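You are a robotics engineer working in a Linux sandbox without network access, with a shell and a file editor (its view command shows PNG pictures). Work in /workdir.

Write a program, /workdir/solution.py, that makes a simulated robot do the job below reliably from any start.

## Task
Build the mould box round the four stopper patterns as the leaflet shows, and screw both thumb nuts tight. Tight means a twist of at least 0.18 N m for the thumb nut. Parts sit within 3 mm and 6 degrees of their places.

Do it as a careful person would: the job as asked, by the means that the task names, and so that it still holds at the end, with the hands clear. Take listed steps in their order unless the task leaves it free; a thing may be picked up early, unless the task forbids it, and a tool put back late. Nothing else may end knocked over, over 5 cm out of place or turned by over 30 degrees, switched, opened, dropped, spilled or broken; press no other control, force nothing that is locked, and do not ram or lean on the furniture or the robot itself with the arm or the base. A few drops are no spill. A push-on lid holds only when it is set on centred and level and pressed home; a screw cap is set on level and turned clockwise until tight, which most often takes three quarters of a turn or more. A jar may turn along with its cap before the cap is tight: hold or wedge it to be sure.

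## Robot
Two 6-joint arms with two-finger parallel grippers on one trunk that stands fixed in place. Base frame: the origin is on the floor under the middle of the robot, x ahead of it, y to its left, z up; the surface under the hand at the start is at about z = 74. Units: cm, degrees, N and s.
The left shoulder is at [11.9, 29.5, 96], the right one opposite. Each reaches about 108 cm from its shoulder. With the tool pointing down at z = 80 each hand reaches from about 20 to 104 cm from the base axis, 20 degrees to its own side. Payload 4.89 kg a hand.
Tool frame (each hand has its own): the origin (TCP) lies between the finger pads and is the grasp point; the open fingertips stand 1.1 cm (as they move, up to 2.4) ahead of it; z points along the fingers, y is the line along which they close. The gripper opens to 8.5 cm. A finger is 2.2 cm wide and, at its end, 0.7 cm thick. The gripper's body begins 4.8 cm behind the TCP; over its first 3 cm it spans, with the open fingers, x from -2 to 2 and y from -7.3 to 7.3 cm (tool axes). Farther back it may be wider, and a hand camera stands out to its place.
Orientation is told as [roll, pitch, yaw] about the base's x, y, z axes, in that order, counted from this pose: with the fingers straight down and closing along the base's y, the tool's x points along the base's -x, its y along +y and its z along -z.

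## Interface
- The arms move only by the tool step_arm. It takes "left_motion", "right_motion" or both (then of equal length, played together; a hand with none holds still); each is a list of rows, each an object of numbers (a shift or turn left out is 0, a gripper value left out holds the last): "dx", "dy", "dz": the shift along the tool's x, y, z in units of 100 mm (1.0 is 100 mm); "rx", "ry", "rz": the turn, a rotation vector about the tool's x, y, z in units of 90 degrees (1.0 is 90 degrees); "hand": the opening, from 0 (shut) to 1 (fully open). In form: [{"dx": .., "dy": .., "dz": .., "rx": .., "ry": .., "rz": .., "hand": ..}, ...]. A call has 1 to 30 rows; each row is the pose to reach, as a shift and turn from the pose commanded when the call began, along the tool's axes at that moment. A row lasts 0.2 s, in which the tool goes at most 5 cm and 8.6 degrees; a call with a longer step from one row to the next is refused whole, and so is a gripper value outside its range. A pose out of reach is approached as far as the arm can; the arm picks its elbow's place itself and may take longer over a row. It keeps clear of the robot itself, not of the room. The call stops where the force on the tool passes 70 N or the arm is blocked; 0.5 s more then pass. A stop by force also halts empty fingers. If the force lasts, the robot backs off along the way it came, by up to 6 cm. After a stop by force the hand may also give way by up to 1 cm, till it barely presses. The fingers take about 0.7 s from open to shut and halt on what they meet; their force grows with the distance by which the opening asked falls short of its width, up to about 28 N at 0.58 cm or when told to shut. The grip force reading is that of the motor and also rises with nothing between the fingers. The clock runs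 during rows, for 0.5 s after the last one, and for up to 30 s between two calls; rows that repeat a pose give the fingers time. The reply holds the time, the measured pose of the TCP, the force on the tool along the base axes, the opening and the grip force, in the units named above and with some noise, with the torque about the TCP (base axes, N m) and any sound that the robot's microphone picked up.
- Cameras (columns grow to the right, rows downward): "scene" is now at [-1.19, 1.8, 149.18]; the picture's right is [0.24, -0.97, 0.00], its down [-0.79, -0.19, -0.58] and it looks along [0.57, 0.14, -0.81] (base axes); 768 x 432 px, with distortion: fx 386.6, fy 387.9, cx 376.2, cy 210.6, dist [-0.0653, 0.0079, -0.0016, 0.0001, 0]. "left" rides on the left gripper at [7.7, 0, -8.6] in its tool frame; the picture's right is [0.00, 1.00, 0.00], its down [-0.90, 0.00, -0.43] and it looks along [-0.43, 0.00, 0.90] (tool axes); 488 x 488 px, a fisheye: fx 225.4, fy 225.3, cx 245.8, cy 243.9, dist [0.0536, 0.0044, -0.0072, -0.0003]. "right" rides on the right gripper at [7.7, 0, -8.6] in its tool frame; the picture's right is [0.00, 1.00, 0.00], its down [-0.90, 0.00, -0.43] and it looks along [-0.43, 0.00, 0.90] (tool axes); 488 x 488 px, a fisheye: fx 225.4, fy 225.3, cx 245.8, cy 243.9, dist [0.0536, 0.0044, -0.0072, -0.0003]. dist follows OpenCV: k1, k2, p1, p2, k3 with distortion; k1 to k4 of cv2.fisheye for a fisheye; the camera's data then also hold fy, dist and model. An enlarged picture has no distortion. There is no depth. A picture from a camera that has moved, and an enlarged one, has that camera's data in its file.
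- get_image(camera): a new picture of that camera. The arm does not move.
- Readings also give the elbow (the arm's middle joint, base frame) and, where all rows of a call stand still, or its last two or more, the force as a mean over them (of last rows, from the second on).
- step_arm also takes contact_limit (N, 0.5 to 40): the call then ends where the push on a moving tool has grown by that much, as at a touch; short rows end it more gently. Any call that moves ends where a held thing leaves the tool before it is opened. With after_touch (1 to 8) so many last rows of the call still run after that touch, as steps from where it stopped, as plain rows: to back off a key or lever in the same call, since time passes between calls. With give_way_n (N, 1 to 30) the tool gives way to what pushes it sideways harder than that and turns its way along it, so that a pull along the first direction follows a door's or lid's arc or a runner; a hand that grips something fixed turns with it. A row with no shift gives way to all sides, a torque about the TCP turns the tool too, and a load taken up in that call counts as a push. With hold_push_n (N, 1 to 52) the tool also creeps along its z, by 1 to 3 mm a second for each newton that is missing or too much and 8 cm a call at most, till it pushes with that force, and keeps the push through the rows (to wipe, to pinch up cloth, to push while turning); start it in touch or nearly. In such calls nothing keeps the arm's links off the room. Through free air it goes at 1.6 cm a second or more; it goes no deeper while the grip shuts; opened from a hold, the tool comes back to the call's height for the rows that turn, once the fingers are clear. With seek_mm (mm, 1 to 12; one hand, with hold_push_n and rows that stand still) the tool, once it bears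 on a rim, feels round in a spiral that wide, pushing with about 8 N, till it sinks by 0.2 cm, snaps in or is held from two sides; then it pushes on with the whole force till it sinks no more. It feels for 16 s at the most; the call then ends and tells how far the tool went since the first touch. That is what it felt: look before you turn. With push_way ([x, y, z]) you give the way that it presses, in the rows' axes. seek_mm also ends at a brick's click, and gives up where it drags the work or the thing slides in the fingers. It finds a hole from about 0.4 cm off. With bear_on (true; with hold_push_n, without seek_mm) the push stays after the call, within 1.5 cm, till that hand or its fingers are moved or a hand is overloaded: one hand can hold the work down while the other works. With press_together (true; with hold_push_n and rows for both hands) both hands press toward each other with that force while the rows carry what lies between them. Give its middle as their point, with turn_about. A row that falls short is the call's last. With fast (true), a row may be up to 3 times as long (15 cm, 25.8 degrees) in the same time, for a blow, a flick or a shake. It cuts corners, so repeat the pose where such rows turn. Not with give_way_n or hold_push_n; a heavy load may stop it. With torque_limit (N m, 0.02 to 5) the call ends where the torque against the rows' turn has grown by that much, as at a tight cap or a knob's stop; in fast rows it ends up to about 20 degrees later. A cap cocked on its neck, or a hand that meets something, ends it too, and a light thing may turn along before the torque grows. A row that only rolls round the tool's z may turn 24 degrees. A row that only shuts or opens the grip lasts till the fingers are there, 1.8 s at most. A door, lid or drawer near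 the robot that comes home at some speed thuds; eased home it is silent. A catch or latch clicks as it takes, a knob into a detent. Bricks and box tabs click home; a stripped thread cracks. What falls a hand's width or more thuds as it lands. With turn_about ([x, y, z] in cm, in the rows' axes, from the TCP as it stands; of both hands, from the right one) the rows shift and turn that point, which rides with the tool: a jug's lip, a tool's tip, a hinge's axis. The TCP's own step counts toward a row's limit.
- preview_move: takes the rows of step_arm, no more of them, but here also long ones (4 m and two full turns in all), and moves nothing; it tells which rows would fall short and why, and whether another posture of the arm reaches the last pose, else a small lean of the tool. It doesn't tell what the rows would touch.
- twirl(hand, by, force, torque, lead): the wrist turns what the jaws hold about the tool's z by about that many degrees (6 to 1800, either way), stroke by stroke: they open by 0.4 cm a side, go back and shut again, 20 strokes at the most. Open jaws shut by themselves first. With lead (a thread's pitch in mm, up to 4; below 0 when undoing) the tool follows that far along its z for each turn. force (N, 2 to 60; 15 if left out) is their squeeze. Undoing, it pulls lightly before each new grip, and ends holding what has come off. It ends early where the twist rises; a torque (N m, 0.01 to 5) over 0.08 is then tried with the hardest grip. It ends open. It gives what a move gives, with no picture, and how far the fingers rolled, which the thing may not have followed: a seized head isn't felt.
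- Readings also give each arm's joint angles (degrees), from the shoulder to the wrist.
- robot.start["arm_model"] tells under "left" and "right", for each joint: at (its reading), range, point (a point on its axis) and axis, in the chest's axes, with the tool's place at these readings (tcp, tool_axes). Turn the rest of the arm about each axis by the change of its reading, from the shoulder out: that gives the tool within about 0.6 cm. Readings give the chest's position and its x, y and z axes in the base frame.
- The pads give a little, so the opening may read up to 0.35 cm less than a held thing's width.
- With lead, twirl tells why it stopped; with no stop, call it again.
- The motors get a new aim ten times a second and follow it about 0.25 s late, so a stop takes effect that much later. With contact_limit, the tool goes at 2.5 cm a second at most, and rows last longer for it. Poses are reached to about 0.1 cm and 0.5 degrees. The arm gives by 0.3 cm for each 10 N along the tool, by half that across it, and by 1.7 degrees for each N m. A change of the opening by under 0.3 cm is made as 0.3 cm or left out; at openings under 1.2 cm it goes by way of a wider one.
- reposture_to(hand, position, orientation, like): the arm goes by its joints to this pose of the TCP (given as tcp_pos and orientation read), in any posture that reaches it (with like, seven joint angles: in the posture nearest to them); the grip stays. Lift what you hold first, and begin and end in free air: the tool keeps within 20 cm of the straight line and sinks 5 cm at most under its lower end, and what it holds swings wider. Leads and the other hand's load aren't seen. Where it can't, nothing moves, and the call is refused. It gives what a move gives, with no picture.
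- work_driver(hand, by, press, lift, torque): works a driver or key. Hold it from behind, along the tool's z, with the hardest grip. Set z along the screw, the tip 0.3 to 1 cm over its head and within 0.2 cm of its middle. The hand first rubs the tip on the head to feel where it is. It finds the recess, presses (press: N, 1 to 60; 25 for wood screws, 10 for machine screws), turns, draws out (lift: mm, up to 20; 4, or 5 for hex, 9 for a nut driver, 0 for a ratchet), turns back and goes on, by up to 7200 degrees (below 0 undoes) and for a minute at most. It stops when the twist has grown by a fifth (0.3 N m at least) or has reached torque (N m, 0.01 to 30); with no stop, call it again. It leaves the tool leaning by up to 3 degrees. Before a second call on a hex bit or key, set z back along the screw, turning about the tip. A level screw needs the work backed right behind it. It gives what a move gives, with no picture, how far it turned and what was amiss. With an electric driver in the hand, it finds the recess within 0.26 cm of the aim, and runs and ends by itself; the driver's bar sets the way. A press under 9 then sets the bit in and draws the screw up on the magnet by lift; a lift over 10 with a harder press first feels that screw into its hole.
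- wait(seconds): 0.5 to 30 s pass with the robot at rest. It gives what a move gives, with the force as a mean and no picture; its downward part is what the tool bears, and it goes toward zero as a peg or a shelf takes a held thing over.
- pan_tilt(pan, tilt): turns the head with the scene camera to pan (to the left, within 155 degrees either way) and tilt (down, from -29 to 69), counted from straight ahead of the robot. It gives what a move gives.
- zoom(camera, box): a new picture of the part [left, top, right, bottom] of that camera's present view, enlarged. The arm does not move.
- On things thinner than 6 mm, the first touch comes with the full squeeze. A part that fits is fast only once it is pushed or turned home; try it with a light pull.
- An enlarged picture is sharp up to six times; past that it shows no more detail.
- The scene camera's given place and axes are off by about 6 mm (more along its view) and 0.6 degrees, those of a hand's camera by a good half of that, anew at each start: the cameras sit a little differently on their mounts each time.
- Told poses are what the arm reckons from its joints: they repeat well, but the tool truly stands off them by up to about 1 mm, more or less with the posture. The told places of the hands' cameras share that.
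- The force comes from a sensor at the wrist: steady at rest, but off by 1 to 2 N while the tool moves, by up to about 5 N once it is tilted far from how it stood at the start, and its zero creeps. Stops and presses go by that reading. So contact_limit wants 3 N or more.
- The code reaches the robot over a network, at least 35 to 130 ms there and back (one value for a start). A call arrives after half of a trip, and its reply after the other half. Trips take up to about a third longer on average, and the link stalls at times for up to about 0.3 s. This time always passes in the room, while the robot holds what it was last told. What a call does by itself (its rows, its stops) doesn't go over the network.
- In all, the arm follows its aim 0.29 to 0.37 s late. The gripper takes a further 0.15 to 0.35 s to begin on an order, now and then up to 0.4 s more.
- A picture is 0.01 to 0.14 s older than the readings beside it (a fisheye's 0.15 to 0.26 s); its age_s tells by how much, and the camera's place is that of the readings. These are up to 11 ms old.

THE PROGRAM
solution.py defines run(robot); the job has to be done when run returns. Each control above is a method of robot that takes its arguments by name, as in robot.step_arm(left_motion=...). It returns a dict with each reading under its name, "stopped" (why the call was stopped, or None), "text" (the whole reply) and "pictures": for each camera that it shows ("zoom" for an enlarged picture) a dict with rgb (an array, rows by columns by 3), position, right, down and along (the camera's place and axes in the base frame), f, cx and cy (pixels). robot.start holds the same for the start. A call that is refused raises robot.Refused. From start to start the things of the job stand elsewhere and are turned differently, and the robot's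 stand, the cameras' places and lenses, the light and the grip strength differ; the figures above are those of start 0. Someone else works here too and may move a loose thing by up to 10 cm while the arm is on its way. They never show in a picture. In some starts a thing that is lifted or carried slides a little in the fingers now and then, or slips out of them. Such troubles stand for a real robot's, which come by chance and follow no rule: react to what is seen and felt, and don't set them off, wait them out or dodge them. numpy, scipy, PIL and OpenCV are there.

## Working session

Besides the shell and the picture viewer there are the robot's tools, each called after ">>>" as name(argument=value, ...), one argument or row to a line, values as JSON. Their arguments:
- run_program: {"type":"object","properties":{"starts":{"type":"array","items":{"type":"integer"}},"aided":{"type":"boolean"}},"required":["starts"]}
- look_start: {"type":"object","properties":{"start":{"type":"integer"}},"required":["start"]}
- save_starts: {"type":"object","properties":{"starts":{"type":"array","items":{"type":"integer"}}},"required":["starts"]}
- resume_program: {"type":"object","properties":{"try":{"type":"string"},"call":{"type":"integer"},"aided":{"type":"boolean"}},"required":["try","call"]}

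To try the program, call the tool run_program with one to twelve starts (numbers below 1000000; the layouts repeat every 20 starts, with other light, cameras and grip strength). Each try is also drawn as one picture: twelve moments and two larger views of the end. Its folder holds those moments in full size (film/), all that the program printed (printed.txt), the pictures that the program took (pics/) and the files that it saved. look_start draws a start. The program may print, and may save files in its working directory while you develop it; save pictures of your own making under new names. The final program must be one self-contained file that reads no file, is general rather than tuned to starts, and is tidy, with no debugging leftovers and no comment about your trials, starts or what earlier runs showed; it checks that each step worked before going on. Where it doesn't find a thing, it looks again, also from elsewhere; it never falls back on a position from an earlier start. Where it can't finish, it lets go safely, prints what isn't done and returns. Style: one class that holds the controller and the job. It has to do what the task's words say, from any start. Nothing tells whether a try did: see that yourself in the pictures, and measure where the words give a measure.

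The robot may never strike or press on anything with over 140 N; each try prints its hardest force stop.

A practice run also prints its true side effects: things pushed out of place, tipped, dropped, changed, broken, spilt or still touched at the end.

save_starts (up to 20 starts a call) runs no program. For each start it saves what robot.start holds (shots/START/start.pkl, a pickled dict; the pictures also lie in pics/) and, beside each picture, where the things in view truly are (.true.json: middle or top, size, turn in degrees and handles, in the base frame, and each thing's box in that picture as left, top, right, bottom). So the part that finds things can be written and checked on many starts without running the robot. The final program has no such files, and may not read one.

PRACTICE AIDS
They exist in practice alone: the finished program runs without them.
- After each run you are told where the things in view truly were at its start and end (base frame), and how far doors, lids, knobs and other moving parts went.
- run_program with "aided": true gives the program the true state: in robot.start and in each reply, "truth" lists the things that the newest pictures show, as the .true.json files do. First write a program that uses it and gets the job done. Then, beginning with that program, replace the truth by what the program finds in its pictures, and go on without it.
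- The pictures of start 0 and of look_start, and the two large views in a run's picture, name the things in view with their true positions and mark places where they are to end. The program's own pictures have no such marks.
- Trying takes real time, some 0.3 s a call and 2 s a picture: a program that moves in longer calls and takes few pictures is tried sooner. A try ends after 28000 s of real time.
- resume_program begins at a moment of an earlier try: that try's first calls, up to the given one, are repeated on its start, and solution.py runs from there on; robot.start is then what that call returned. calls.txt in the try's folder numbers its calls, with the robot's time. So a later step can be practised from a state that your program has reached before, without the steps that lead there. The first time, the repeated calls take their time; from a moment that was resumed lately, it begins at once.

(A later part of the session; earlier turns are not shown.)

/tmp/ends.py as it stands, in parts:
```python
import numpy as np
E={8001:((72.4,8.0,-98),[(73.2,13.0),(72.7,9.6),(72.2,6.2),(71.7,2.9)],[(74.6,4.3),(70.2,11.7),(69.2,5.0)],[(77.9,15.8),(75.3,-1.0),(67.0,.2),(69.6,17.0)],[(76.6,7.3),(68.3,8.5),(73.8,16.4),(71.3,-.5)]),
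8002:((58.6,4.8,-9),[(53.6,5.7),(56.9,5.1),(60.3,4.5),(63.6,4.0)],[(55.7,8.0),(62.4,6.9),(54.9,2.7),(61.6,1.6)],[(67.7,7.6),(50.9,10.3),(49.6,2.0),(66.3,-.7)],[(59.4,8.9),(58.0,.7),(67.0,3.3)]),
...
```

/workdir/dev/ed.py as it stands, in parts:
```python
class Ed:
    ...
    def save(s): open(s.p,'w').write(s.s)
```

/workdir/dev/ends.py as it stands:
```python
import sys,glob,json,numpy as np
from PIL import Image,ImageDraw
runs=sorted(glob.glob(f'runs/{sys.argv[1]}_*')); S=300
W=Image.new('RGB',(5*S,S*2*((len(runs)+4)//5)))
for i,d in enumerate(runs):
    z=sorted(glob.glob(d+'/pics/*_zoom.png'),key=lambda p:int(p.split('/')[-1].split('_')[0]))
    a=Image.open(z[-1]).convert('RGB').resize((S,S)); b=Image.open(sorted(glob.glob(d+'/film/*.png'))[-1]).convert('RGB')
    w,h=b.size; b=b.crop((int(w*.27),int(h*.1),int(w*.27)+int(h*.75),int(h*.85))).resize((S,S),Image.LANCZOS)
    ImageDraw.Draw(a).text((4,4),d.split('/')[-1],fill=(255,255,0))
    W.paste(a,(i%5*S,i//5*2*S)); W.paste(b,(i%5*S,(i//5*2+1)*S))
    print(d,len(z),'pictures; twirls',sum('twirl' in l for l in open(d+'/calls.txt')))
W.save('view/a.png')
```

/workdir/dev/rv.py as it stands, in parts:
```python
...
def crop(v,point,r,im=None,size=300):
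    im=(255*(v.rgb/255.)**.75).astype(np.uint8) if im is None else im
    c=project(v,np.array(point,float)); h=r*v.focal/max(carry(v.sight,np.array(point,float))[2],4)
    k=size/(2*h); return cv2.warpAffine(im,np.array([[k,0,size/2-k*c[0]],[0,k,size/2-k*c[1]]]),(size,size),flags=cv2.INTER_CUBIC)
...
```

View /workdir/view/a.png

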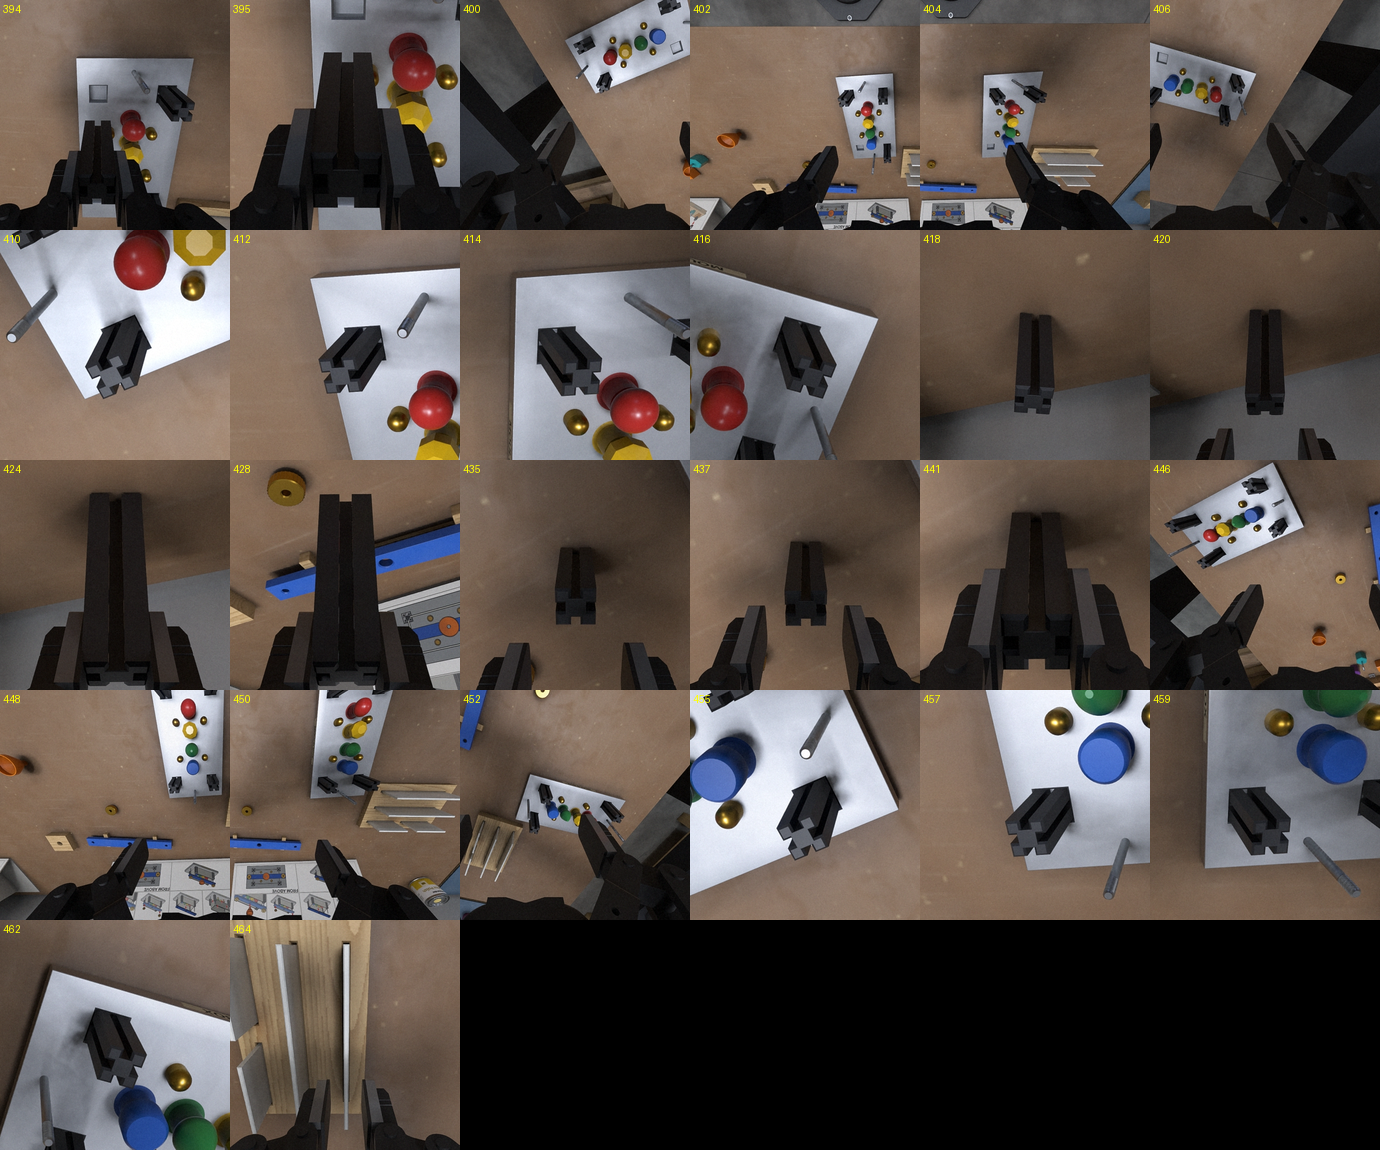

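>>> run_program(
  starts=[8010,8011,8012,8013,8014,8015,8016,8017,8018,8019],
)

```text
start 8010: the program ran to its end; ended at 1752 s after 732 calls; force stops 0; side effects: none; picture: runs/031_start8010/film.png
truly, at the start (base frame, cm): mould box base middle [71.1, 1.2, 78.8], turned -87.0 degrees; ball stopper pattern middle [53.8, -31.2, 76.2], turned -79.0 degrees; faceted stopper pattern middle [52.9, -38.4, 76.2], turned 161.0 degrees; pointed stopper pattern middle [67.6, -25.7, 76.5], turned -119.0 degrees; drum stopper pattern middle [81.2, -24.7, 76.0], turned 73.0 degrees; locating dome middle [80.3, -14.4, 74.9], turned 17.0 degrees; locating dome middle [81.0, -9.6, 74.9], turned 14.0 degrees; locating dome middle [76.8, -19.2, 74.9], turned -136.0 degrees; corner post middle [103.5, 25.8, 77.5], turned -24.0 degrees; corner post middle [91.1, 30.7, 77.5], turned -82.0 degrees; corner post middle [61.3, 35.2, 77.5], turned -121.0 degrees; corner post middle [58.2, -5.3, 77.5], turned 156.0 degrees; long wall middle [71.2, 29.4, 77.5], turned -110.0 degrees; long wall middle [75.4, 27.9, 77.5], turned -110.0 degrees; short wall middle [81.1, 30.9, 77.5], turned -110.0 degrees; short wall middle [77.9, 21.9, 77.5], turned -110.0 degrees
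truly, at the end (base frame, cm): mould box base middle [71.1, 1.2, 78.8], turned -87.0 degrees; ball stopper pattern middle [70.9, 6.2, 78.0], turned 14.0 degrees; faceted stopper pattern middle [70.9, 2.9, 78.0], turned 48.0 degrees; pointed stopper pattern middle [71.2, -0.6, 78.3], turned -26.0 degrees; drum stopper pattern middle [71.3, -3.9, 77.8], turned 176.0 degrees; locating dome middle [68.5, -2.3, 76.7], turned -68.0 degrees; locating dome middle [73.9, -2.1, 76.7], turned 1.0 degrees; locating dome middle [68.2, 4.5, 76.7], turned -133.0 degrees; corner post middle [74.9, 9.9, 78.3], turned 3.0 degrees; corner post middle [75.7, -7.1, 78.3], turned -88.0 degrees; corner post middle [66.5, 9.4, 78.3], turned -87.0 degrees; corner post middle [67.2, -7.5, 78.3], turned 93.0 degrees; long wall middle [75.3, 1.3, 78.8], turned 93.0 degrees; long wall middle [66.9, 1.0, 78.8], turned 93.0 degrees; short wall middle [71.5, -7.3, 78.8], turned -177.0 degrees; short wall middle [70.7, 9.6, 78.8], turned -177.0 degrees
The mould box is built and both thumb nuts are tight.

start 8011: the program ran to its end; ended at 1619 s after 663 calls; force stops 0; side effects: none; picture: runs/031_start8011/film.png
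truly, at the start (base frame, cm): mould box base middle [68.9, 11.0, 78.8], turned -97.0 degrees; ball stopper pattern middle [78.0, -13.5, 76.2], turned -104.0 degrees; faceted stopper pattern middle [50.8, 4.5, 76.2], turned 39.0 degrees; pointed stopper pattern middle [68.8, -8.8, 76.5], turned 42.0 degrees; drum stopper pattern middle [91.2, -25.9, 76.0], turned -173.0 degrees; locating dome middle [67.2, -27.8, 74.9], turned 158.0 degrees; locating dome middle [71.0, -29.1, 74.9], turned -103.0 degrees; locating dome middle [92.0, -21.1, 74.9], turned 1.0 degrees; locating dome middle [67.2, -18.8, 74.9], turned 172.0 degrees; corner post middle [85.3, 46.2, 77.5], turned -117.0 degrees; corner post middle [84.9, 36.3, 77.5], turned 30.0 degrees; corner post middle [52.7, 22.0, 77.5], turned -82.0 degrees; corner post middle [56.0, 31.9, 77.5], turned 109.0 degrees; long wall middle [63.9, 36.2, 77.5], turned -84.0 degrees; long wall middle [68.3, 36.6, 77.5], turned -84.0 degrees; short wall middle [72.2, 41.9, 77.5], turned -84.0 degrees
truly, at the end (base frame, cm): mould box base middle [68.8, 11.0, 78.8], turned -97.0 degrees; ball stopper pattern middle [69.5, 16.0, 78.0], turned -36.0 degrees; faceted stopper pattern middle [69.0, 12.6, 78.0], turned -8.0 degrees; pointed stopper pattern middle [68.6, 9.3, 78.3], turned 81.0 degrees; drum stopper pattern middle [68.1, 5.9, 77.8], turned -150.0 degrees; locating dome middle [66.5, 14.7, 76.7], turned 150.0 degrees; locating dome middle [65.7, 8.0, 76.7], turned -111.0 degrees; locating dome middle [71.9, 14.0, 76.7], turned 68.0 degrees; locating dome middle [71.0, 7.2, 76.7], turned 150.0 degrees; corner post middle [74.1, 18.8, 78.3], turned -97.0 degrees; corner post middle [71.9, 1.9, 78.3], turned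 -7.0 degrees; corner post middle [63.6, 3.1, 78.3], turned -97.0 degrees; corner post middle [65.7, 19.9, 78.3], turned 83.0 degrees; long wall middle [73.0, 10.3, 78.8], turned 82.0 degrees; long wall middle [64.7, 11.6, 78.8], turned -97.0 degrees; short wall middle [67.8, 2.5, 78.8], turned 172.0 degrees
The mould box is built and both thumb nuts are tight.

start 8012: the program ran to its end; ended at 1388 s after 593 calls; force stops 0; side effects: none; picture: runs/031_start8012/film.png
truly, at the start (base frame, cm): mould box base middle [47.9, 7.9, 78.8], turned -8.0 degrees; ball stopper pattern middle [84.7, -22.8, 76.2], turned -41.0 degrees; faceted stopper pattern middle [37.7, -33.0, 76.2], turned 140.0 degrees; pointed stopper pattern middle [60.4, -17.3, 76.5], turned -140.0 degrees; drum stopper pattern middle [57.4, -9.2, 76.0], turned 7.0 degrees; locating dome middle [61.6, -9.0, 74.9], turned -71.0 degrees; locating dome middle [66.4, -0.1, 74.9], turned -63.0 degrees; locating dome middle [46.3, -22.0, 74.9], turned -45.0 degrees; locating dome middle [63.2, -36.7, 74.9], turned 168.0 degrees; corner post middle [73.5, 26.1, 77.5], turned 147.0 degrees; corner post middle [80.3, 42.7, 77.5], turned 28.0 degrees; corner post middle [67.3, 41.6, 77.5], turned -116.0 degrees; corner post middle [59.9, -4.5, 77.5], turned 159.0 degrees; long wall middle [52.3, 40.2, 77.5], turned -83.0 degrees; long wall middle [56.7, 40.7, 77.5], turned -83.0 degrees; short wall middle [60.5, 46.0, 77.5], turned -83.0 degrees
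truly, at the end (base frame, cm): mould box base middle [47.9, 7.9, 78.8], turned -7.0 degrees; ball stopper pattern middle [42.8, 8.6, 78.0], turned -93.0 degrees; faceted stopper pattern middle [46.1, 8.1, 78.0], turned -142.0 degrees; pointed stopper pattern middle [49.5, 7.7, 78.3], turned -162.0 degrees; drum stopper pattern middle [52.9, 7.2, 77.8], turned -31.0 degrees; locating dome middle [51.6, 10.2, 76.7], turned 139.0 degrees; locating dome middle [44.2, 5.6, 76.7], turned 22.0 degrees; locating dome middle [50.8, 4.8, 76.7], turned -95.0 degrees; corner post middle [55.7, 2.7, 78.3], turned 173.0 degrees; corner post middle [38.9, 4.8, 78.3], turned -8.0 degrees; corner post middle [40.0, 13.2, 78.3], turned -97.0 degrees; corner post middle [56.9, 11.0, 78.3], turned 173.0 degrees; long wall middle [47.3, 3.7, 78.8], turned 173.0 degrees; long wall middle [48.5, 12.0, 78.8], turned 173.0 degrees; short wall middle [56.3, 6.8, 78.8], turned 82.0 degrees; short wall middle [39.5, 8.9, 78.8], turned 82.0 degrees
The mould box is built and both thumb nuts are tight.

start 8013: the program ran to its end; ended at 1592 s after 677 calls; force stops 0; side effects: none; picture: runs/031_start8013/film.png
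truly, at the start (base frame, cm): mould box base middle [70.2, 4.9, 78.8], turned -89.0 degrees; ball stopper pattern middle [94.4, -32.7, 76.2], turned 30.0 degrees; faceted stopper pattern middle [73.5, -13.6, 76.2], turned 106.0 degrees; pointed stopper pattern middle [81.3, -19.8, 76.5], turned 136.0 degrees; drum stopper pattern middle [52.1, 4.8, 76.0], turned 165.0 degrees; locating dome middle [80.4, -37.2, 74.9], turned -153.0 degrees; locating dome middle [53.8, -32.7, 74.9], turned 60.0 degrees; locating dome middle [66.0, -20.9, 74.9], turned 36.0 degrees; locating dome middle [73.4, -29.7, 74.9], turned 78.0 degrees; corner post middle [89.9, 41.6, 77.5], turned 84.0 degrees; corner post middle [54.0, 11.7, 77.5], turned -62.0 degrees; corner post middle [79.0, 43.0, 77.5], turned 165.0 degrees; corner post middle [52.1, 24.8, 77.5], turned -170.0 degrees; long wall middle [65.1, 36.0, 77.5], turned -88.0 degrees; long wall middle [69.4, 36.2, 77.5], turned -88.0 degrees; short wall middle [73.7, 41.1, 77.5], turned -88.0 degrees
truly, at the end (base frame, cm): mould box base middle [70.1, 4.9, 78.8], turned -89.0 degrees; ball stopper pattern middle [70.0, 9.9, 78.0], turned 166.0 degrees; faceted stopper pattern middle [70.1, 6.5, 78.0], turned 136.0 degrees; pointed stopper pattern middle [70.1, 3.2, 78.3], turned -178.0 degrees; drum stopper pattern middle [70.2, -0.2, 77.8], turned 137.0 degrees; locating dome middle [72.8, 1.5, 76.7], turned -91.0 degrees; locating dome middle [67.3, 8.2, 76.7], turned 61.0 degrees; locating dome middle [67.4, 1.5, 76.7], turned 37.0 degrees; locating dome middle [72.7, 8.3, 76.7], turned -117.0 degrees; corner post middle [65.8, 13.3, 78.3], turned 91.0 degrees; corner post middle [74.2, 13.4, 78.3], turned 1.0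 degrees; corner post middle [74.5, -3.5, 78.3], turned -179.0 degrees; corner post middle [66.0, -3.7, 78.3], turned -178.0 degrees; long wall middle [65.9, 4.8, 78.8], turned 91.0 degrees; long wall middle [74.3, 5.0, 78.8], turned 91.0 degrees; short wall middle [70.3, -3.6, 78.8], turned -179.0 degrees
The mould box is built and both thumb nuts are tight.

start 8014: the program ran to its end; ended at 1476 s after 621 calls; force stops 0; side effects: none; picture: runs/031_start8014/film.png
truly, at the start (base frame, cm): mould box base middle [57.6, 3.8, 78.8], turned -92.0 degrees; ball stopper pattern middle [70.2, -21.0, 76.2], turned 51.0 degrees; faceted stopper pattern middle [58.8, -16.2, 76.2], turned -173.0 degrees; pointed stopper pattern middle [52.7, -15.9, 76.5], turned -150.0 degrees; drum stopper pattern middle [47.4, -20.0, 76.0], turned 19.0 degrees; locating dome middle [47.3, -8.0, 74.9], turned -132.0 degrees; locating dome middle [80.5, -17.6, 74.9], turned -145.0 degrees; locating dome middle [63.4, -21.8, 74.9], turned -163.0 degrees; locating dome middle [59.1, -22.4, 74.9], turned 60.0 degrees; corner post middle [76.9, 37.5, 77.5], turned 69.0 degrees; corner post middle [88.9, 34.1, 77.5], turned 58.0 degrees; corner post middle [72.3, 45.5, 77.5], turned -134.0 degrees; corner post middle [35.7, 13.9, 77.5], turned -83.0 degrees; long wall middle [51.9, 29.0, 77.5], turned -88.0 degrees; long wall middle [56.3, 29.2, 77.5], turned -88.0 degrees; short wall middle [60.5, 34.1, 77.5], turned -88.0 degrees
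truly, at the end (base frame, cm): mould box base middle [57.5, 3.8, 78.8], turned -92.0 degrees; ball stopper pattern middle [57.7, 8.9, 78.0], turned 80.0 degrees; faceted stopper pattern middle [57.6, 5.5, 78.0], turned -136.0 degrees; pointed stopper pattern middle [57.5, 2.1, 78.3], turned -78.0 degrees; drum stopper pattern middle [57.4, -1.3, 77.8], turned 63.0 degrees; locating dome middle [54.7, 0.5, 76.7], turned -149.0 degrees; locating dome middle [60.3, 7.1, 76.7], turned -70.0 degrees; locating dome middle [60.1, 0.3, 76.7], turned -150.0 degrees; locating dome middle [54.9, 7.3, 76.7], turned 58.0 degrees; corner post middle [53.6, 12.4, 78.3], turned 88.0 degrees; corner post middle [62.0, 12.1, 78.3], turned 178.0 degrees; corner post middle [61.5, -4.8, 78.3], turned 178.0 degrees; corner post middle [53.1, -4.6, 78.3], turned -91.0 degrees; long wall middle [61.7, 3.6, 78.8], turned -92.0 degrees; long wall middle [53.3, 3.8, 78.8], turned 88.0 degrees; short wall middle [57.8, 12.2, 78.8], turned 178.0 degrees
The mould box is built and both thumb nuts are tight.

start 8015: the program ran to its end; ended at 1625 s after 642 calls; force stops 0; side effects: none; picture: runs/031_start8015/film.png
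truly, at the start (base frame, cm): mould box base middle [49.6, 12.5, 78.8], turned -83.0 degrees; ball stopper pattern middle [62.9, 9.0, 76.2], turned 175.0 degrees; faceted stopper pattern middle [71.6, -4.2, 76.2], turned 123.0 degrees; pointed stopper pattern middle [63.9, -21.1, 76.5], turned 72.0 degrees; drum stopper pattern middle [54.8, -33.2, 76.0], turned 87.0 degrees; locating dome middle [37.4, -16.1, 74.9], turned -151.0 degrees; locating dome middle [49.2, -22.2, 74.9], turned 46.0 degrees; locating dome middle [44.8, -12.9, 74.9], turned -8.0 degrees; locating dome middle [68.1, 4.9, 74.9], turned 51.0 degrees; corner post middle [91.9, 49.6, 77.5], turned 89.0 degrees; corner post middle [78.7, 45.5, 77.5], turned 122.0 degrees; corner post middle [42.3, 30.7, 77.5], turned -166.0 degrees; corner post middle [69.7, 22.2, 77.5], turned 171.0 degrees; long wall middle [63.1, 40.4, 77.5], turned -98.0 degrees; long wall middle [67.4, 39.8, 77.5], turned -98.0 degrees; short wall middle [72.4, 43.9, 77.5], turned -98.0 degrees
truly, at the end (base frame, cm): mould box base middle [49.4, 12.6, 78.8], turned -82.0 degrees; ball stopper pattern middle [48.7, 17.7, 78.0], turned 108.0 degrees; faceted stopper pattern middle [49.2, 14.3, 78.0], turned 98.0 degrees; pointed stopper pattern middle [49.7, 10.9, 78.3], turned -175.0 degrees; drum stopper pattern middle [50.1, 7.5, 77.8], turned -146.0 degrees; locating dome middle [51.7, 16.3, 76.7], turned 39.0 degrees; locating dome middle [47.1, 8.9, 76.7], turned 45.0 degrees; locating dome middle [46.3, 15.6, 76.7], turned 73.0 degrees; corner post middle [52.5, 21.5, 78.3], turned 98.0 degrees; corner post middle [46.4, 3.6, 78.3], turned 97.0 degrees; corner post middle [54.7, 4.7, 78.3], turned -172.0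 degrees; corner post middle [44.2, 20.5, 78.3], turned -172.0 degrees; long wall middle [45.3, 12.0, 78.8], turned 98.0 degrees; long wall middle [53.6, 13.1, 78.8], turned 97.0 degrees; short wall middle [50.6, 4.2, 78.8], turned -173.0 degrees; short wall middle [48.3, 21.0, 78.8], turned -173.0 degrees
The mould box is built and both thumb nuts are tight.

start 8016: the program ran to its end; ended at 1444 s after 626 calls; force stops 0; side effects: none; picture: runs/031_start8016/film.png
truly, at the start (base frame, cm): mould box base middle [64.5, 7.0, 78.8], turned -175.0 degrees; ball stopper pattern middle [60.0, -6.8, 76.2], turned -55.0 degrees; faceted stopper pattern middle [57.7, -15.8, 76.2], turned 119.0 degrees; pointed stopper pattern middle [63.9, -22.4, 76.5], turned -27.0 degrees; drum stopper pattern middle [52.7, -28.2, 76.0], turned 52.0 degrees; locating dome middle [76.5, -19.2, 74.9], turned -105.0 degrees; locating dome middle [87.8, -32.9, 74.9], turned -88.0 degrees; locating dome middle [89.0, -24.8, 74.9], turned 32.0 degrees; locating dome middle [88.2, -19.6, 74.9], turned 22.0 degrees; corner post middle [93.1, 33.7, 77.5], turned -54.0 degrees; corner post middle [76.7, 45.1, 77.5], turned 19.0 degrees; corner post middle [54.4, 20.5, 77.5], turned 141.0 degrees; corner post middle [64.3, 24.3, 77.5], turned 105.0 degrees; long wall middle [68.8, 27.0, 77.5], turned -90.0 degrees; long wall middle [73.2, 27.0, 77.5], turned -90.0 degrees; short wall middle [77.6, 31.8, 77.5], turned -90.0 degrees
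truly, at the end (base frame, cm): mould box base middle [64.4, 6.9, 78.8], turned -175.0 degrees; ball stopper pattern middle [69.5, 7.3, 78.0], turned -67.0 degrees; faceted stopper pattern middle [66.1, 7.1, 78.0], turned 140.0 degrees; pointed stopper pattern middle [62.7, 6.8, 78.3], turned -23.0 degrees; drum stopper pattern middle [59.3, 6.5, 77.8], turned 57.0 degrees; locating dome middle [60.9, 9.4, 76.7], turned -26.0 degrees; locating dome middle [67.6, 9.8, 76.7], turned 6.0 degrees; locating dome middle [61.3, 3.9, 76.7], turned 67.0 degrees; locating dome middle [68.0, 4.5, 76.7], turned 141.0 degrees; corner post middle [56.3, 2.0, 78.3], turned -85.0 degrees; corner post middle [73.3, 3.4, 78.3], turned 4.0 degrees; corner post middle [72.6, 11.8, 78.3], turned -176.0 degrees; corner post middle [55.6, 10.4, 78.3], turned 94.0 degrees; long wall middle [64.8, 2.7, 78.8], turned 5.0 degrees; long wall middle [64.2, 11.1, 78.8], turned 5.0 degrees; short wall middle [72.9, 7.7, 78.8], turned 95.0 degrees
The mould box is built and both thumb nuts are tight.

start 8017: the program ran to its end; ended at 1488 s after 639 calls; force stops 0; side effects: none; picture: runs/031_start8017/film.png
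truly, at the start (base frame, cm): mould box base middle [67.0, 19.5, 78.8], turned -90.0 degrees; ball stopper pattern middle [95.4, -7.5, 76.2], turned 70.0 degrees; faceted stopper pattern middle [51.4, 25.8, 76.2], turned -107.0 degrees; pointed stopper pattern middle [80.4, -5.1, 76.5], turned -115.0 degrees; drum stopper pattern middle [51.4, 5.3, 76.0], turned 134.0 degrees; locating dome middle [72.9, -7.4, 74.9], turned 159.0 degrees; locating dome middle [53.0, 16.9, 74.9], turned -169.0 degrees; locating dome middle [57.6, -9.0, 74.9], turned -178.0 degrees; locating dome middle [82.8, 3.9, 74.9], turned 72.0 degrees; corner post middle [76.3, 28.0, 77.5], turned -10.0 degrees; corner post middle [52.4, 41.8, 77.5], turned -139.0 degrees; corner post middle [98.7, 49.4, 77.5], turned -19.0 degrees; corner post middle [56.2, 29.3, 77.5], turned -174.0 degrees; long wall middle [66.2, 47.0, 77.5], turned -103.0 degrees; long wall middle [70.5, 46.0, 77.5], turned -103.0 degrees; short wall middle [75.8, 49.7, 77.5], turned -103.0 degrees
truly, at the end (base frame, cm): mould box base middle [66.9, 19.5, 78.8], turned -90.0 degrees; ball stopper pattern middle [66.9, 24.6, 78.0], turned -34.0 degrees; faceted stopper pattern middle [66.9, 21.2, 78.0], turned -180.0 degrees; pointed stopper pattern middle [66.9, 17.8, 78.3], turned -145.0 degrees; drum stopper pattern middle [66.9, 14.5, 77.8], turned 75.0 degrees; locating dome middle [64.2, 16.1, 76.7], turned -171.0 degrees; locating dome middle [64.2, 22.9, 76.7], turned -154.0 degrees; locating dome middle [69.6, 16.1, 76.7], turned -148.0 degrees; corner post middle [62.7, 11.0, 78.3], turned -1.0 degrees; corner post middle [71.2, 11.0, 78.3], turned -180.0 degrees; corner post middle [71.1, 28.0, 78.3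], turned 0.0 degrees; corner post middle [62.7, 28.0, 78.3], turned -180.0 degrees; long wall middle [71.1, 19.5, 78.8], turned 90.0 degrees; long wall middle [62.7, 19.5, 78.8], turned 90.0 degrees; short wall middle [67.0, 11.0, 78.8], turned 179.0 degrees; short wall middle [67.0, 28.0, 78.8], turned 179.0 degrees
The mould box is built and both thumb nuts are tight.

start 8018: the program ran to its end; ended at 1669 s after 712 calls; force stops 0; side effects: none; picture: runs/031_start8018/film.png
truly, at the start (base frame, cm): mould box base middle [62.1, 0.3, 78.8], turned 81.0 degrees; ball stopper pattern middle [73.8, -41.2, 76.2], turned -99.0 degrees; faceted stopper pattern middle [72.1, -31.6, 76.2], turned 107.0 degrees; pointed stopper pattern middle [50.4, -19.2, 76.5], turned -110.0 degrees; drum stopper pattern middle [92.1, -25.2, 76.0], turned 146.0 degrees; locating dome middle [73.4, -22.5, 74.9], turned 146.0 degrees; locating dome middle [81.0, -18.7, 74.9], turned -118.0 degrees; locating dome middle [68.0, -26.8, 74.9], turned -35.0 degrees; locating dome middle [72.4, -16.6, 74.9], turned -149.0 degrees; corner post middle [53.1, 22.9, 77.5], turned 101.0 degrees; corner post middle [80.9, 20.1, 77.5], turned 145.0 degrees; corner post middle [95.4, 40.2, 77.5], turned 170.0 degrees; corner post middle [88.0, 26.0, 77.5], turned -107.0 degrees; long wall middle [62.7, 27.9, 77.5], turned -95.0 degrees; long wall middle [67.1, 27.5, 77.5], turned -95.0 degrees; short wall middle [71.9, 31.9, 77.5], turned -95.0 degrees
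truly, at the end (base frame, cm): mould box base middle [62.0, 0.3, 78.8], turned 81.0 degrees; ball stopper pattern middle [61.2, -4.8, 78.0], turned -31.0 degrees; faceted stopper pattern middle [61.7, -1.4, 78.0], turned -144.0 degrees; pointed stopper pattern middle [62.3, 2.0, 78.3], turned -118.0 degrees; drum stopper pattern middle [62.8, 5.3, 77.8], turned 137.0 degrees; locating dome middle [58.7, -2.7, 76.7], turned 138.0 degrees; locating dome middle [64.1, -3.5, 76.7], turned -112.0 degrees; locating dome middle [59.8, 4.1, 76.7], turned -54.0 degrees; locating dome middle [65.1, 3.2, 76.7], turned 172.0 degrees; corner post middle [59.1, 9.3, 78.3], turned 81.0 degrees; corner post middle [56.6, -7.5, 78.3], turned 171.0 degrees; corner post middle [67.4, 8.0, 78.3], turned 81.0 degrees; corner post middle [64.9, -8.8, 78.3], turned 172.0 degrees; long wall middle [57.9, 0.8, 78.8], turned 81.0 degrees; long wall middle [66.1, -0.4, 78.8], turned 81.0 degrees; short wall middle [60.8, -8.2, 78.8], turned 171.0 degrees
The mould box is built and both thumb nuts are tight.

start 8019: the program ran to its end; ended at 1366 s after 609 calls; force stops 0; side effects: none; picture: runs/031_start8019/film.png
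truly, at the start (base frame, cm): mould box base middle [62.8, 14.3, 78.8], turned 78.0 degrees; ball stopper pattern middle [42.6, 16.9, 76.2], turned -20.0 degrees; faceted stopper pattern middle [72.4, -26.5, 76.2], turned -28.0 degrees; pointed stopper pattern middle [52.7, -10.6, 76.5], turned -86.0 degrees; drum stopper pattern middle [46.4, -18.3, 76.0], turned -174.0 degrees; locating dome middle [71.6, -4.5, 74.9], turned 171.0 degrees; locating dome middle [64.3, -9.5, 74.9], turned 15.0 degrees; locating dome middle [55.5, -2.1, 74.9], turned -11.0 degrees; locating dome middle [47.1, -2.4, 74.9], turned 86.0 degrees; corner post middle [68.4, 35.8, 77.5], turned -69.0 degrees; corner post middle [76.4, 55.8, 77.5], turned 173.0 degrees; corner post middle [70.6, 45.8, 77.5], turned 37.0 degrees; corner post middle [59.7, 33.8, 77.5], turned -115.0 degrees; long wall middle [50.1, 52.2, 77.5], turned -106.0 degrees; long wall middle [54.3, 50.9, 77.5], turned -106.0 degrees; short wall middle [59.9, 54.3, 77.5], turned -106.0 degrees
truly, at the end (base frame, cm): mould box base middle [62.7, 14.3, 78.8], turned 79.0 degrees; ball stopper pattern middle [61.7, 9.4, 78.0], turned -105.0 degrees; faceted stopper pattern middle [62.4, 12.7, 78.0], turned 79.0 degrees; pointed stopper pattern middle [63.1, 16.0, 78.3], turned -23.0 degrees; drum stopper pattern middle [63.7, 19.3, 77.8], turned -110.0 degrees; locating dome middle [66.1, 17.2, 76.7], turned -170.0 degrees; locating dome middle [64.7, 10.5, 76.7], turned 34.0 degrees; locating dome middle [59.4, 11.5, 76.7], turned 67.0 degrees; locating dome middle [60.8, 18.2, 76.7], turned 105.0 degrees; corner post middle [60.3, 23.5, 78.3], turned -101.0 degrees; corner post middle [56.9, 6.9, 78.3],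 turned 169.0 degrees; corner post middle [65.2, 5.2, 78.3], turned -12.0 degrees; corner post middle [68.6, 21.9, 78.3], turned -101.0 degrees; long wall middle [58.6, 15.2, 78.8], turned 79.0 degrees; long wall middle [66.9, 13.5, 78.8], turned 79.0 degrees; short wall middle [61.1, 6.0, 78.8], turned 169.0 degrees
The mould box is built and both thumb nuts are tight.
```

```bash
cd /workdir && python dev/ends.py 031; rm -f view/s?.png; python dev/searches.py 031; cmp solution.py runs/031_start8019/solution.py && cmp solution.py runs/030_start8000/solution.py && echo "same file"
python - <<'EOF'
src=open('/tmp/ends.py').read()
E='''E={8010:((71.1,1.2,-87),[(70.9,6.2),(70.9,2.9),(71.2,-.6),(71.3,-3.9)],[(68.5,-2.3),(73.9,-2.1),(68.2,4.5)],[(74.9,9.9),(75.7,-7.1),(66.5,9.4),(67.2,-7.5)],[(75.3,1.3),(66.9,1.0),(71.5,-7.3),(70.7,9.6)]),
8011:((68.8,11.0,-97),[(69.5,16.0),(69.0,12.6),(68.6,9.3),(68.1,5.9)],[(66.5,14.7),(65.7,8.0),(71.9,14.0),(71.0,7.2)],[(74.1,18.8),(71.9,1.9),(63.6,3.1),(65.7,19.9)],[(73.0,10.3),(64.7,11.6),(67.8,2.5)]),
8012:((47.9,7.9,-7),[(42.8,8.6),(46.1,8.1),(49.5,7.7),(52.9,7.2)],[(51.6,10.2),(44.2,5.6),(50.8,4.8)],[(55.7,2.7),(38.9,4.8),(40.0,13.2),(56.9,11.0)],[(47.3,3.7),(48.5,12.0),(56.3,6.8),(39.5,8.9)]),
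8013:((70.1,4.9,-89),[(70.0,9.9),(70.1,6.5),(70.1,3.2),(70.2,-.2)],[(72.8,1.5),(67.3,8.2),(67.4,1.5),(72.7,8.3)],[(65.8,13.3),(74.2,13.4),(74.5,-3.5),(66.0,-3.7)],[(65.9,4.8),(74.3,5.0),(70.3,-3.6)]),
8014:((57.5,3.8,-92),[(57.7,8.9),(57.6,5.5),(57.5,2.1),(57.4,-1.3)],[(54.7,.5),(60.3,7.1),(60.1,.3),(54.9,7.3)],[(53.6,12.4),(62.0,12.1),(61.5,-4.8),(53.1,-4.6)],[(61.7,3.6),(53.3,3.8),(57.8,12.2)]),
8015:((49.4,12.6,-82),[(48.7,17.7),(49.2,14.3),(49.7,10.9),(50.1,7.5)],[(51.7,16.3),(47.1,8.9),(46.3,15.6)],[(52.5,21.5),(46.4,3.6),(54.7,4.7),(44.2,20.5)],[(45.3,12.0),(53.6,13.1),(50.6,4.2),(48.3,21.0)]),
8016:((64.4,6.9,-175),[(69.5,7.3),(66.1,7.1),(62.7,6.8),(59.3,6.5)],[(60.9,9.4),(67.6,9.8),(61.3,3.9),(68.0,4.5)],[(56.3,2.0),(73.3,3.4),(72.6,11.8),(55.6,10.4)],[(64.8,2.7),(64.2,11.1),(72.9,7.7)]),
8017:((66.9,19.5,-90),[(66.9,24.6),(66.9,21.2),(66.9,17.8),(66.9,14.5)],[(64.2,16.1),(64.2,22.9),(69.6,16.1)],[(62.7,11.0),(71.2,11.0),(71.1,28.0),(62.7,28.0)],[(71.1,19.5),(62.7,19.5),(67.0,11.0),(67.0,28.0)]),
8018:((62.0,.3,81),[(61.2,-4.8),(61.7,-1.4),(62.3,2.0),(62.8,5.3)],[(58.7,-2.7),(64.1,-3.5),(59.8,4.1),(65.1,3.2)],[(59.1,9.3),(56.6,-7.5),(67.4,8.0),(64.9,-8.8)],[(57.9,.8),(66.1,-.4),(60.8,-8.2)]),
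8019:((62.7,14.3,79),[(61.7,9.4),(62.4,12.7),(63.1,16.0),(63.7,19.3)],[(66.1,17.2),(64.7,10.5),(59.4,11.5),(60.8,18.2)],[(60.3,23.5),(56.9,6.9),(65.2,5.2),(68.6,21.9)],[(58.6,15.2),(66.9,13.5),(61.1,6.0)])}
'''
exec('import numpy as np\n'+E+src[src.index('for s,('):])
EOF
```

```text
runs/031_start8010 254 pictures; twirls 7
runs/031_start8011 228 pictures; twirls 7
runs/031_start8012 205 pictures; twirls 7
runs/031_start8013 238 pictures; twirls 7
runs/031_start8014 217 pictures; twirls 7
runs/031_start8015 225 pictures; twirls 9
runs/031_start8016 218 pictures; twirls 7
runs/031_start8017 221 pictures; twirls 8
runs/031_start8018 249 pictures; twirls 8
runs/031_start8019 215 pictures; twirls 7
runs/031_start8010 [(42, 8, 'call', '93', '168.6'), (163, 8, 'call', '450', '852.7')]
runs/031_start8011 [(147, 8, 'call', '413', '721.2'), (173, 8, 'call', '490', '913.3')]
runs/031_start8012 []
runs/031_start8013 [(43, 8, 'call', '98', '167.5'), (191, 4, 'call', '538', '977.9'), (211, 8, 'call', '595', '1214.7')]
runs/031_start8014 [(50, 8, 'call', '117', '210.2')]
runs/031_start8015 [(123, 8, 'call', '337', '575.0'), (190, 8, 'call', '533', '943.6')]
runs/031_start8016 []
runs/031_start8017 [(102, 8, 'call', '275', '486.7')]
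runs/031_start8018 [(58, 8, 'call', '141', '245.3'), (89, 8, 'call', '231', '416.3'), (198, 8, 'call', '560', '1011.3')]
runs/031_start8019 [(42, 8, 'call', '92', '155.4')]
15
same file
8010 patterns 0.11 domes 0.11 posts 0.15 walls 0.12
8011 patterns 0.10 domes 0.13 posts 0.16 walls 0.19
8012 patterns 0.11 domes 0.14 posts 0.12 walls 0.11
8013 patterns 0.10 domes 0.09 posts 0.09 walls 0.05
8014 patterns 0.08 domes 0.04 posts 0.11 walls 0.15
8015 patterns 0.07 domes 0.09 posts 0.16 walls 0.09
8016 patterns 0.05 domes 0.15 posts 0.10 walls 0.17
8017 patterns 0.10 domes 0.02 posts 0.10 walls 0.10
8018 patterns 0.06 domes 0.12 posts 0.10 walls 0.17
8019 patterns 0.11 domes 0.13 posts 0.17 walls 0.10
```

View /workdir/view/a.png

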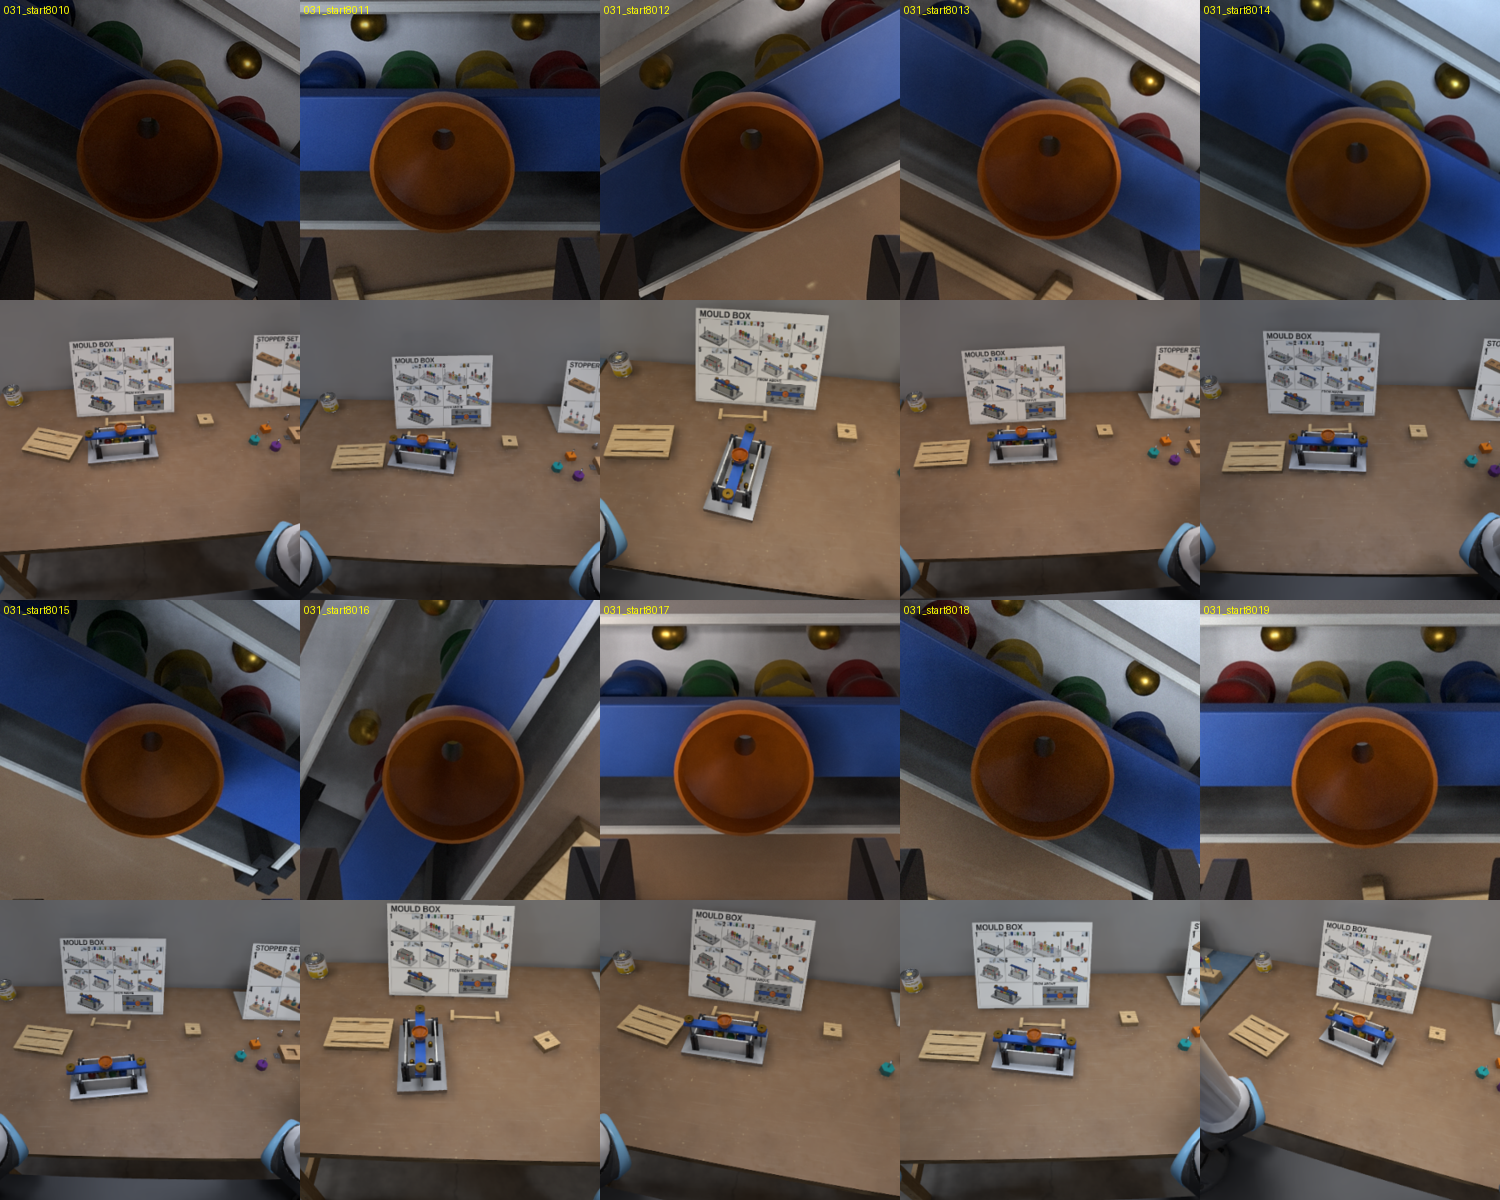

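```bash
cd /workdir && python - <<'EOF'
import glob
from PIL import Image
f=sorted(glob.glob('runs/031_start8016/film/*.png')); W=Image.new('RGB',(1400,520))
for i,p in enumerate((f[1],f[-1])):
    b=Image.open(p).convert('RGB'); w,h=b.size
    W.paste(b.crop((int(w*.25),int(h*.15),int(w*.8),int(h*.88))).resize((700,520),Image.LANCZOS),(700*i,0))
W.save('view/b.png')
EOF
for s in 8015 8017 8018; do grep -B1 twirl runs/031_start$s/calls.txt | grep -v '^--' | paste -sd' ' ; done
```

```text
566 1009.9 s step_arm 567 1076.2 s twirl 568 1143.6 s twirl 590 1186.9 s step_arm 591 1253.4 s twirl 592 1321.4 s twirl 600 1336.1 s step_arm 601 1375.5 s twirl 606 1384.8 s step_arm 607 1413.3 s twirl 612 1422.6 s step_arm 613 1490.0 s twirl 614 1560.9 s twirl 615 1573.3 s twirl
568 1004.6 s step_arm 569 1067.1 s twirl 570 1132.4 s twirl 591 1168.5 s step_arm 592 1230.8 s twirl 593 1298.5 s twirl 594 1323.2 s twirl 601 1335.9 s step_arm 602 1373.6 s twirl 607 1382.8 s step_arm 608 1419.6 s twirl 613 1428.6 s step_arm 614 1441.5 s twirl
641 1188.1 s step_arm 642 1256.0 s twirl 643 1325.8 s twirl 664 1361.3 s step_arm 665 1428.8 s twirl 666 1494.5 s twirl 667 1525.2 s twirl 674 1535.4 s step_arm 675 1563.4 s twirl 680 1572.6 s step_arm 681 1601.5 s twirl 686 1610.7 s step_arm 687 1623.8 s twirl
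```

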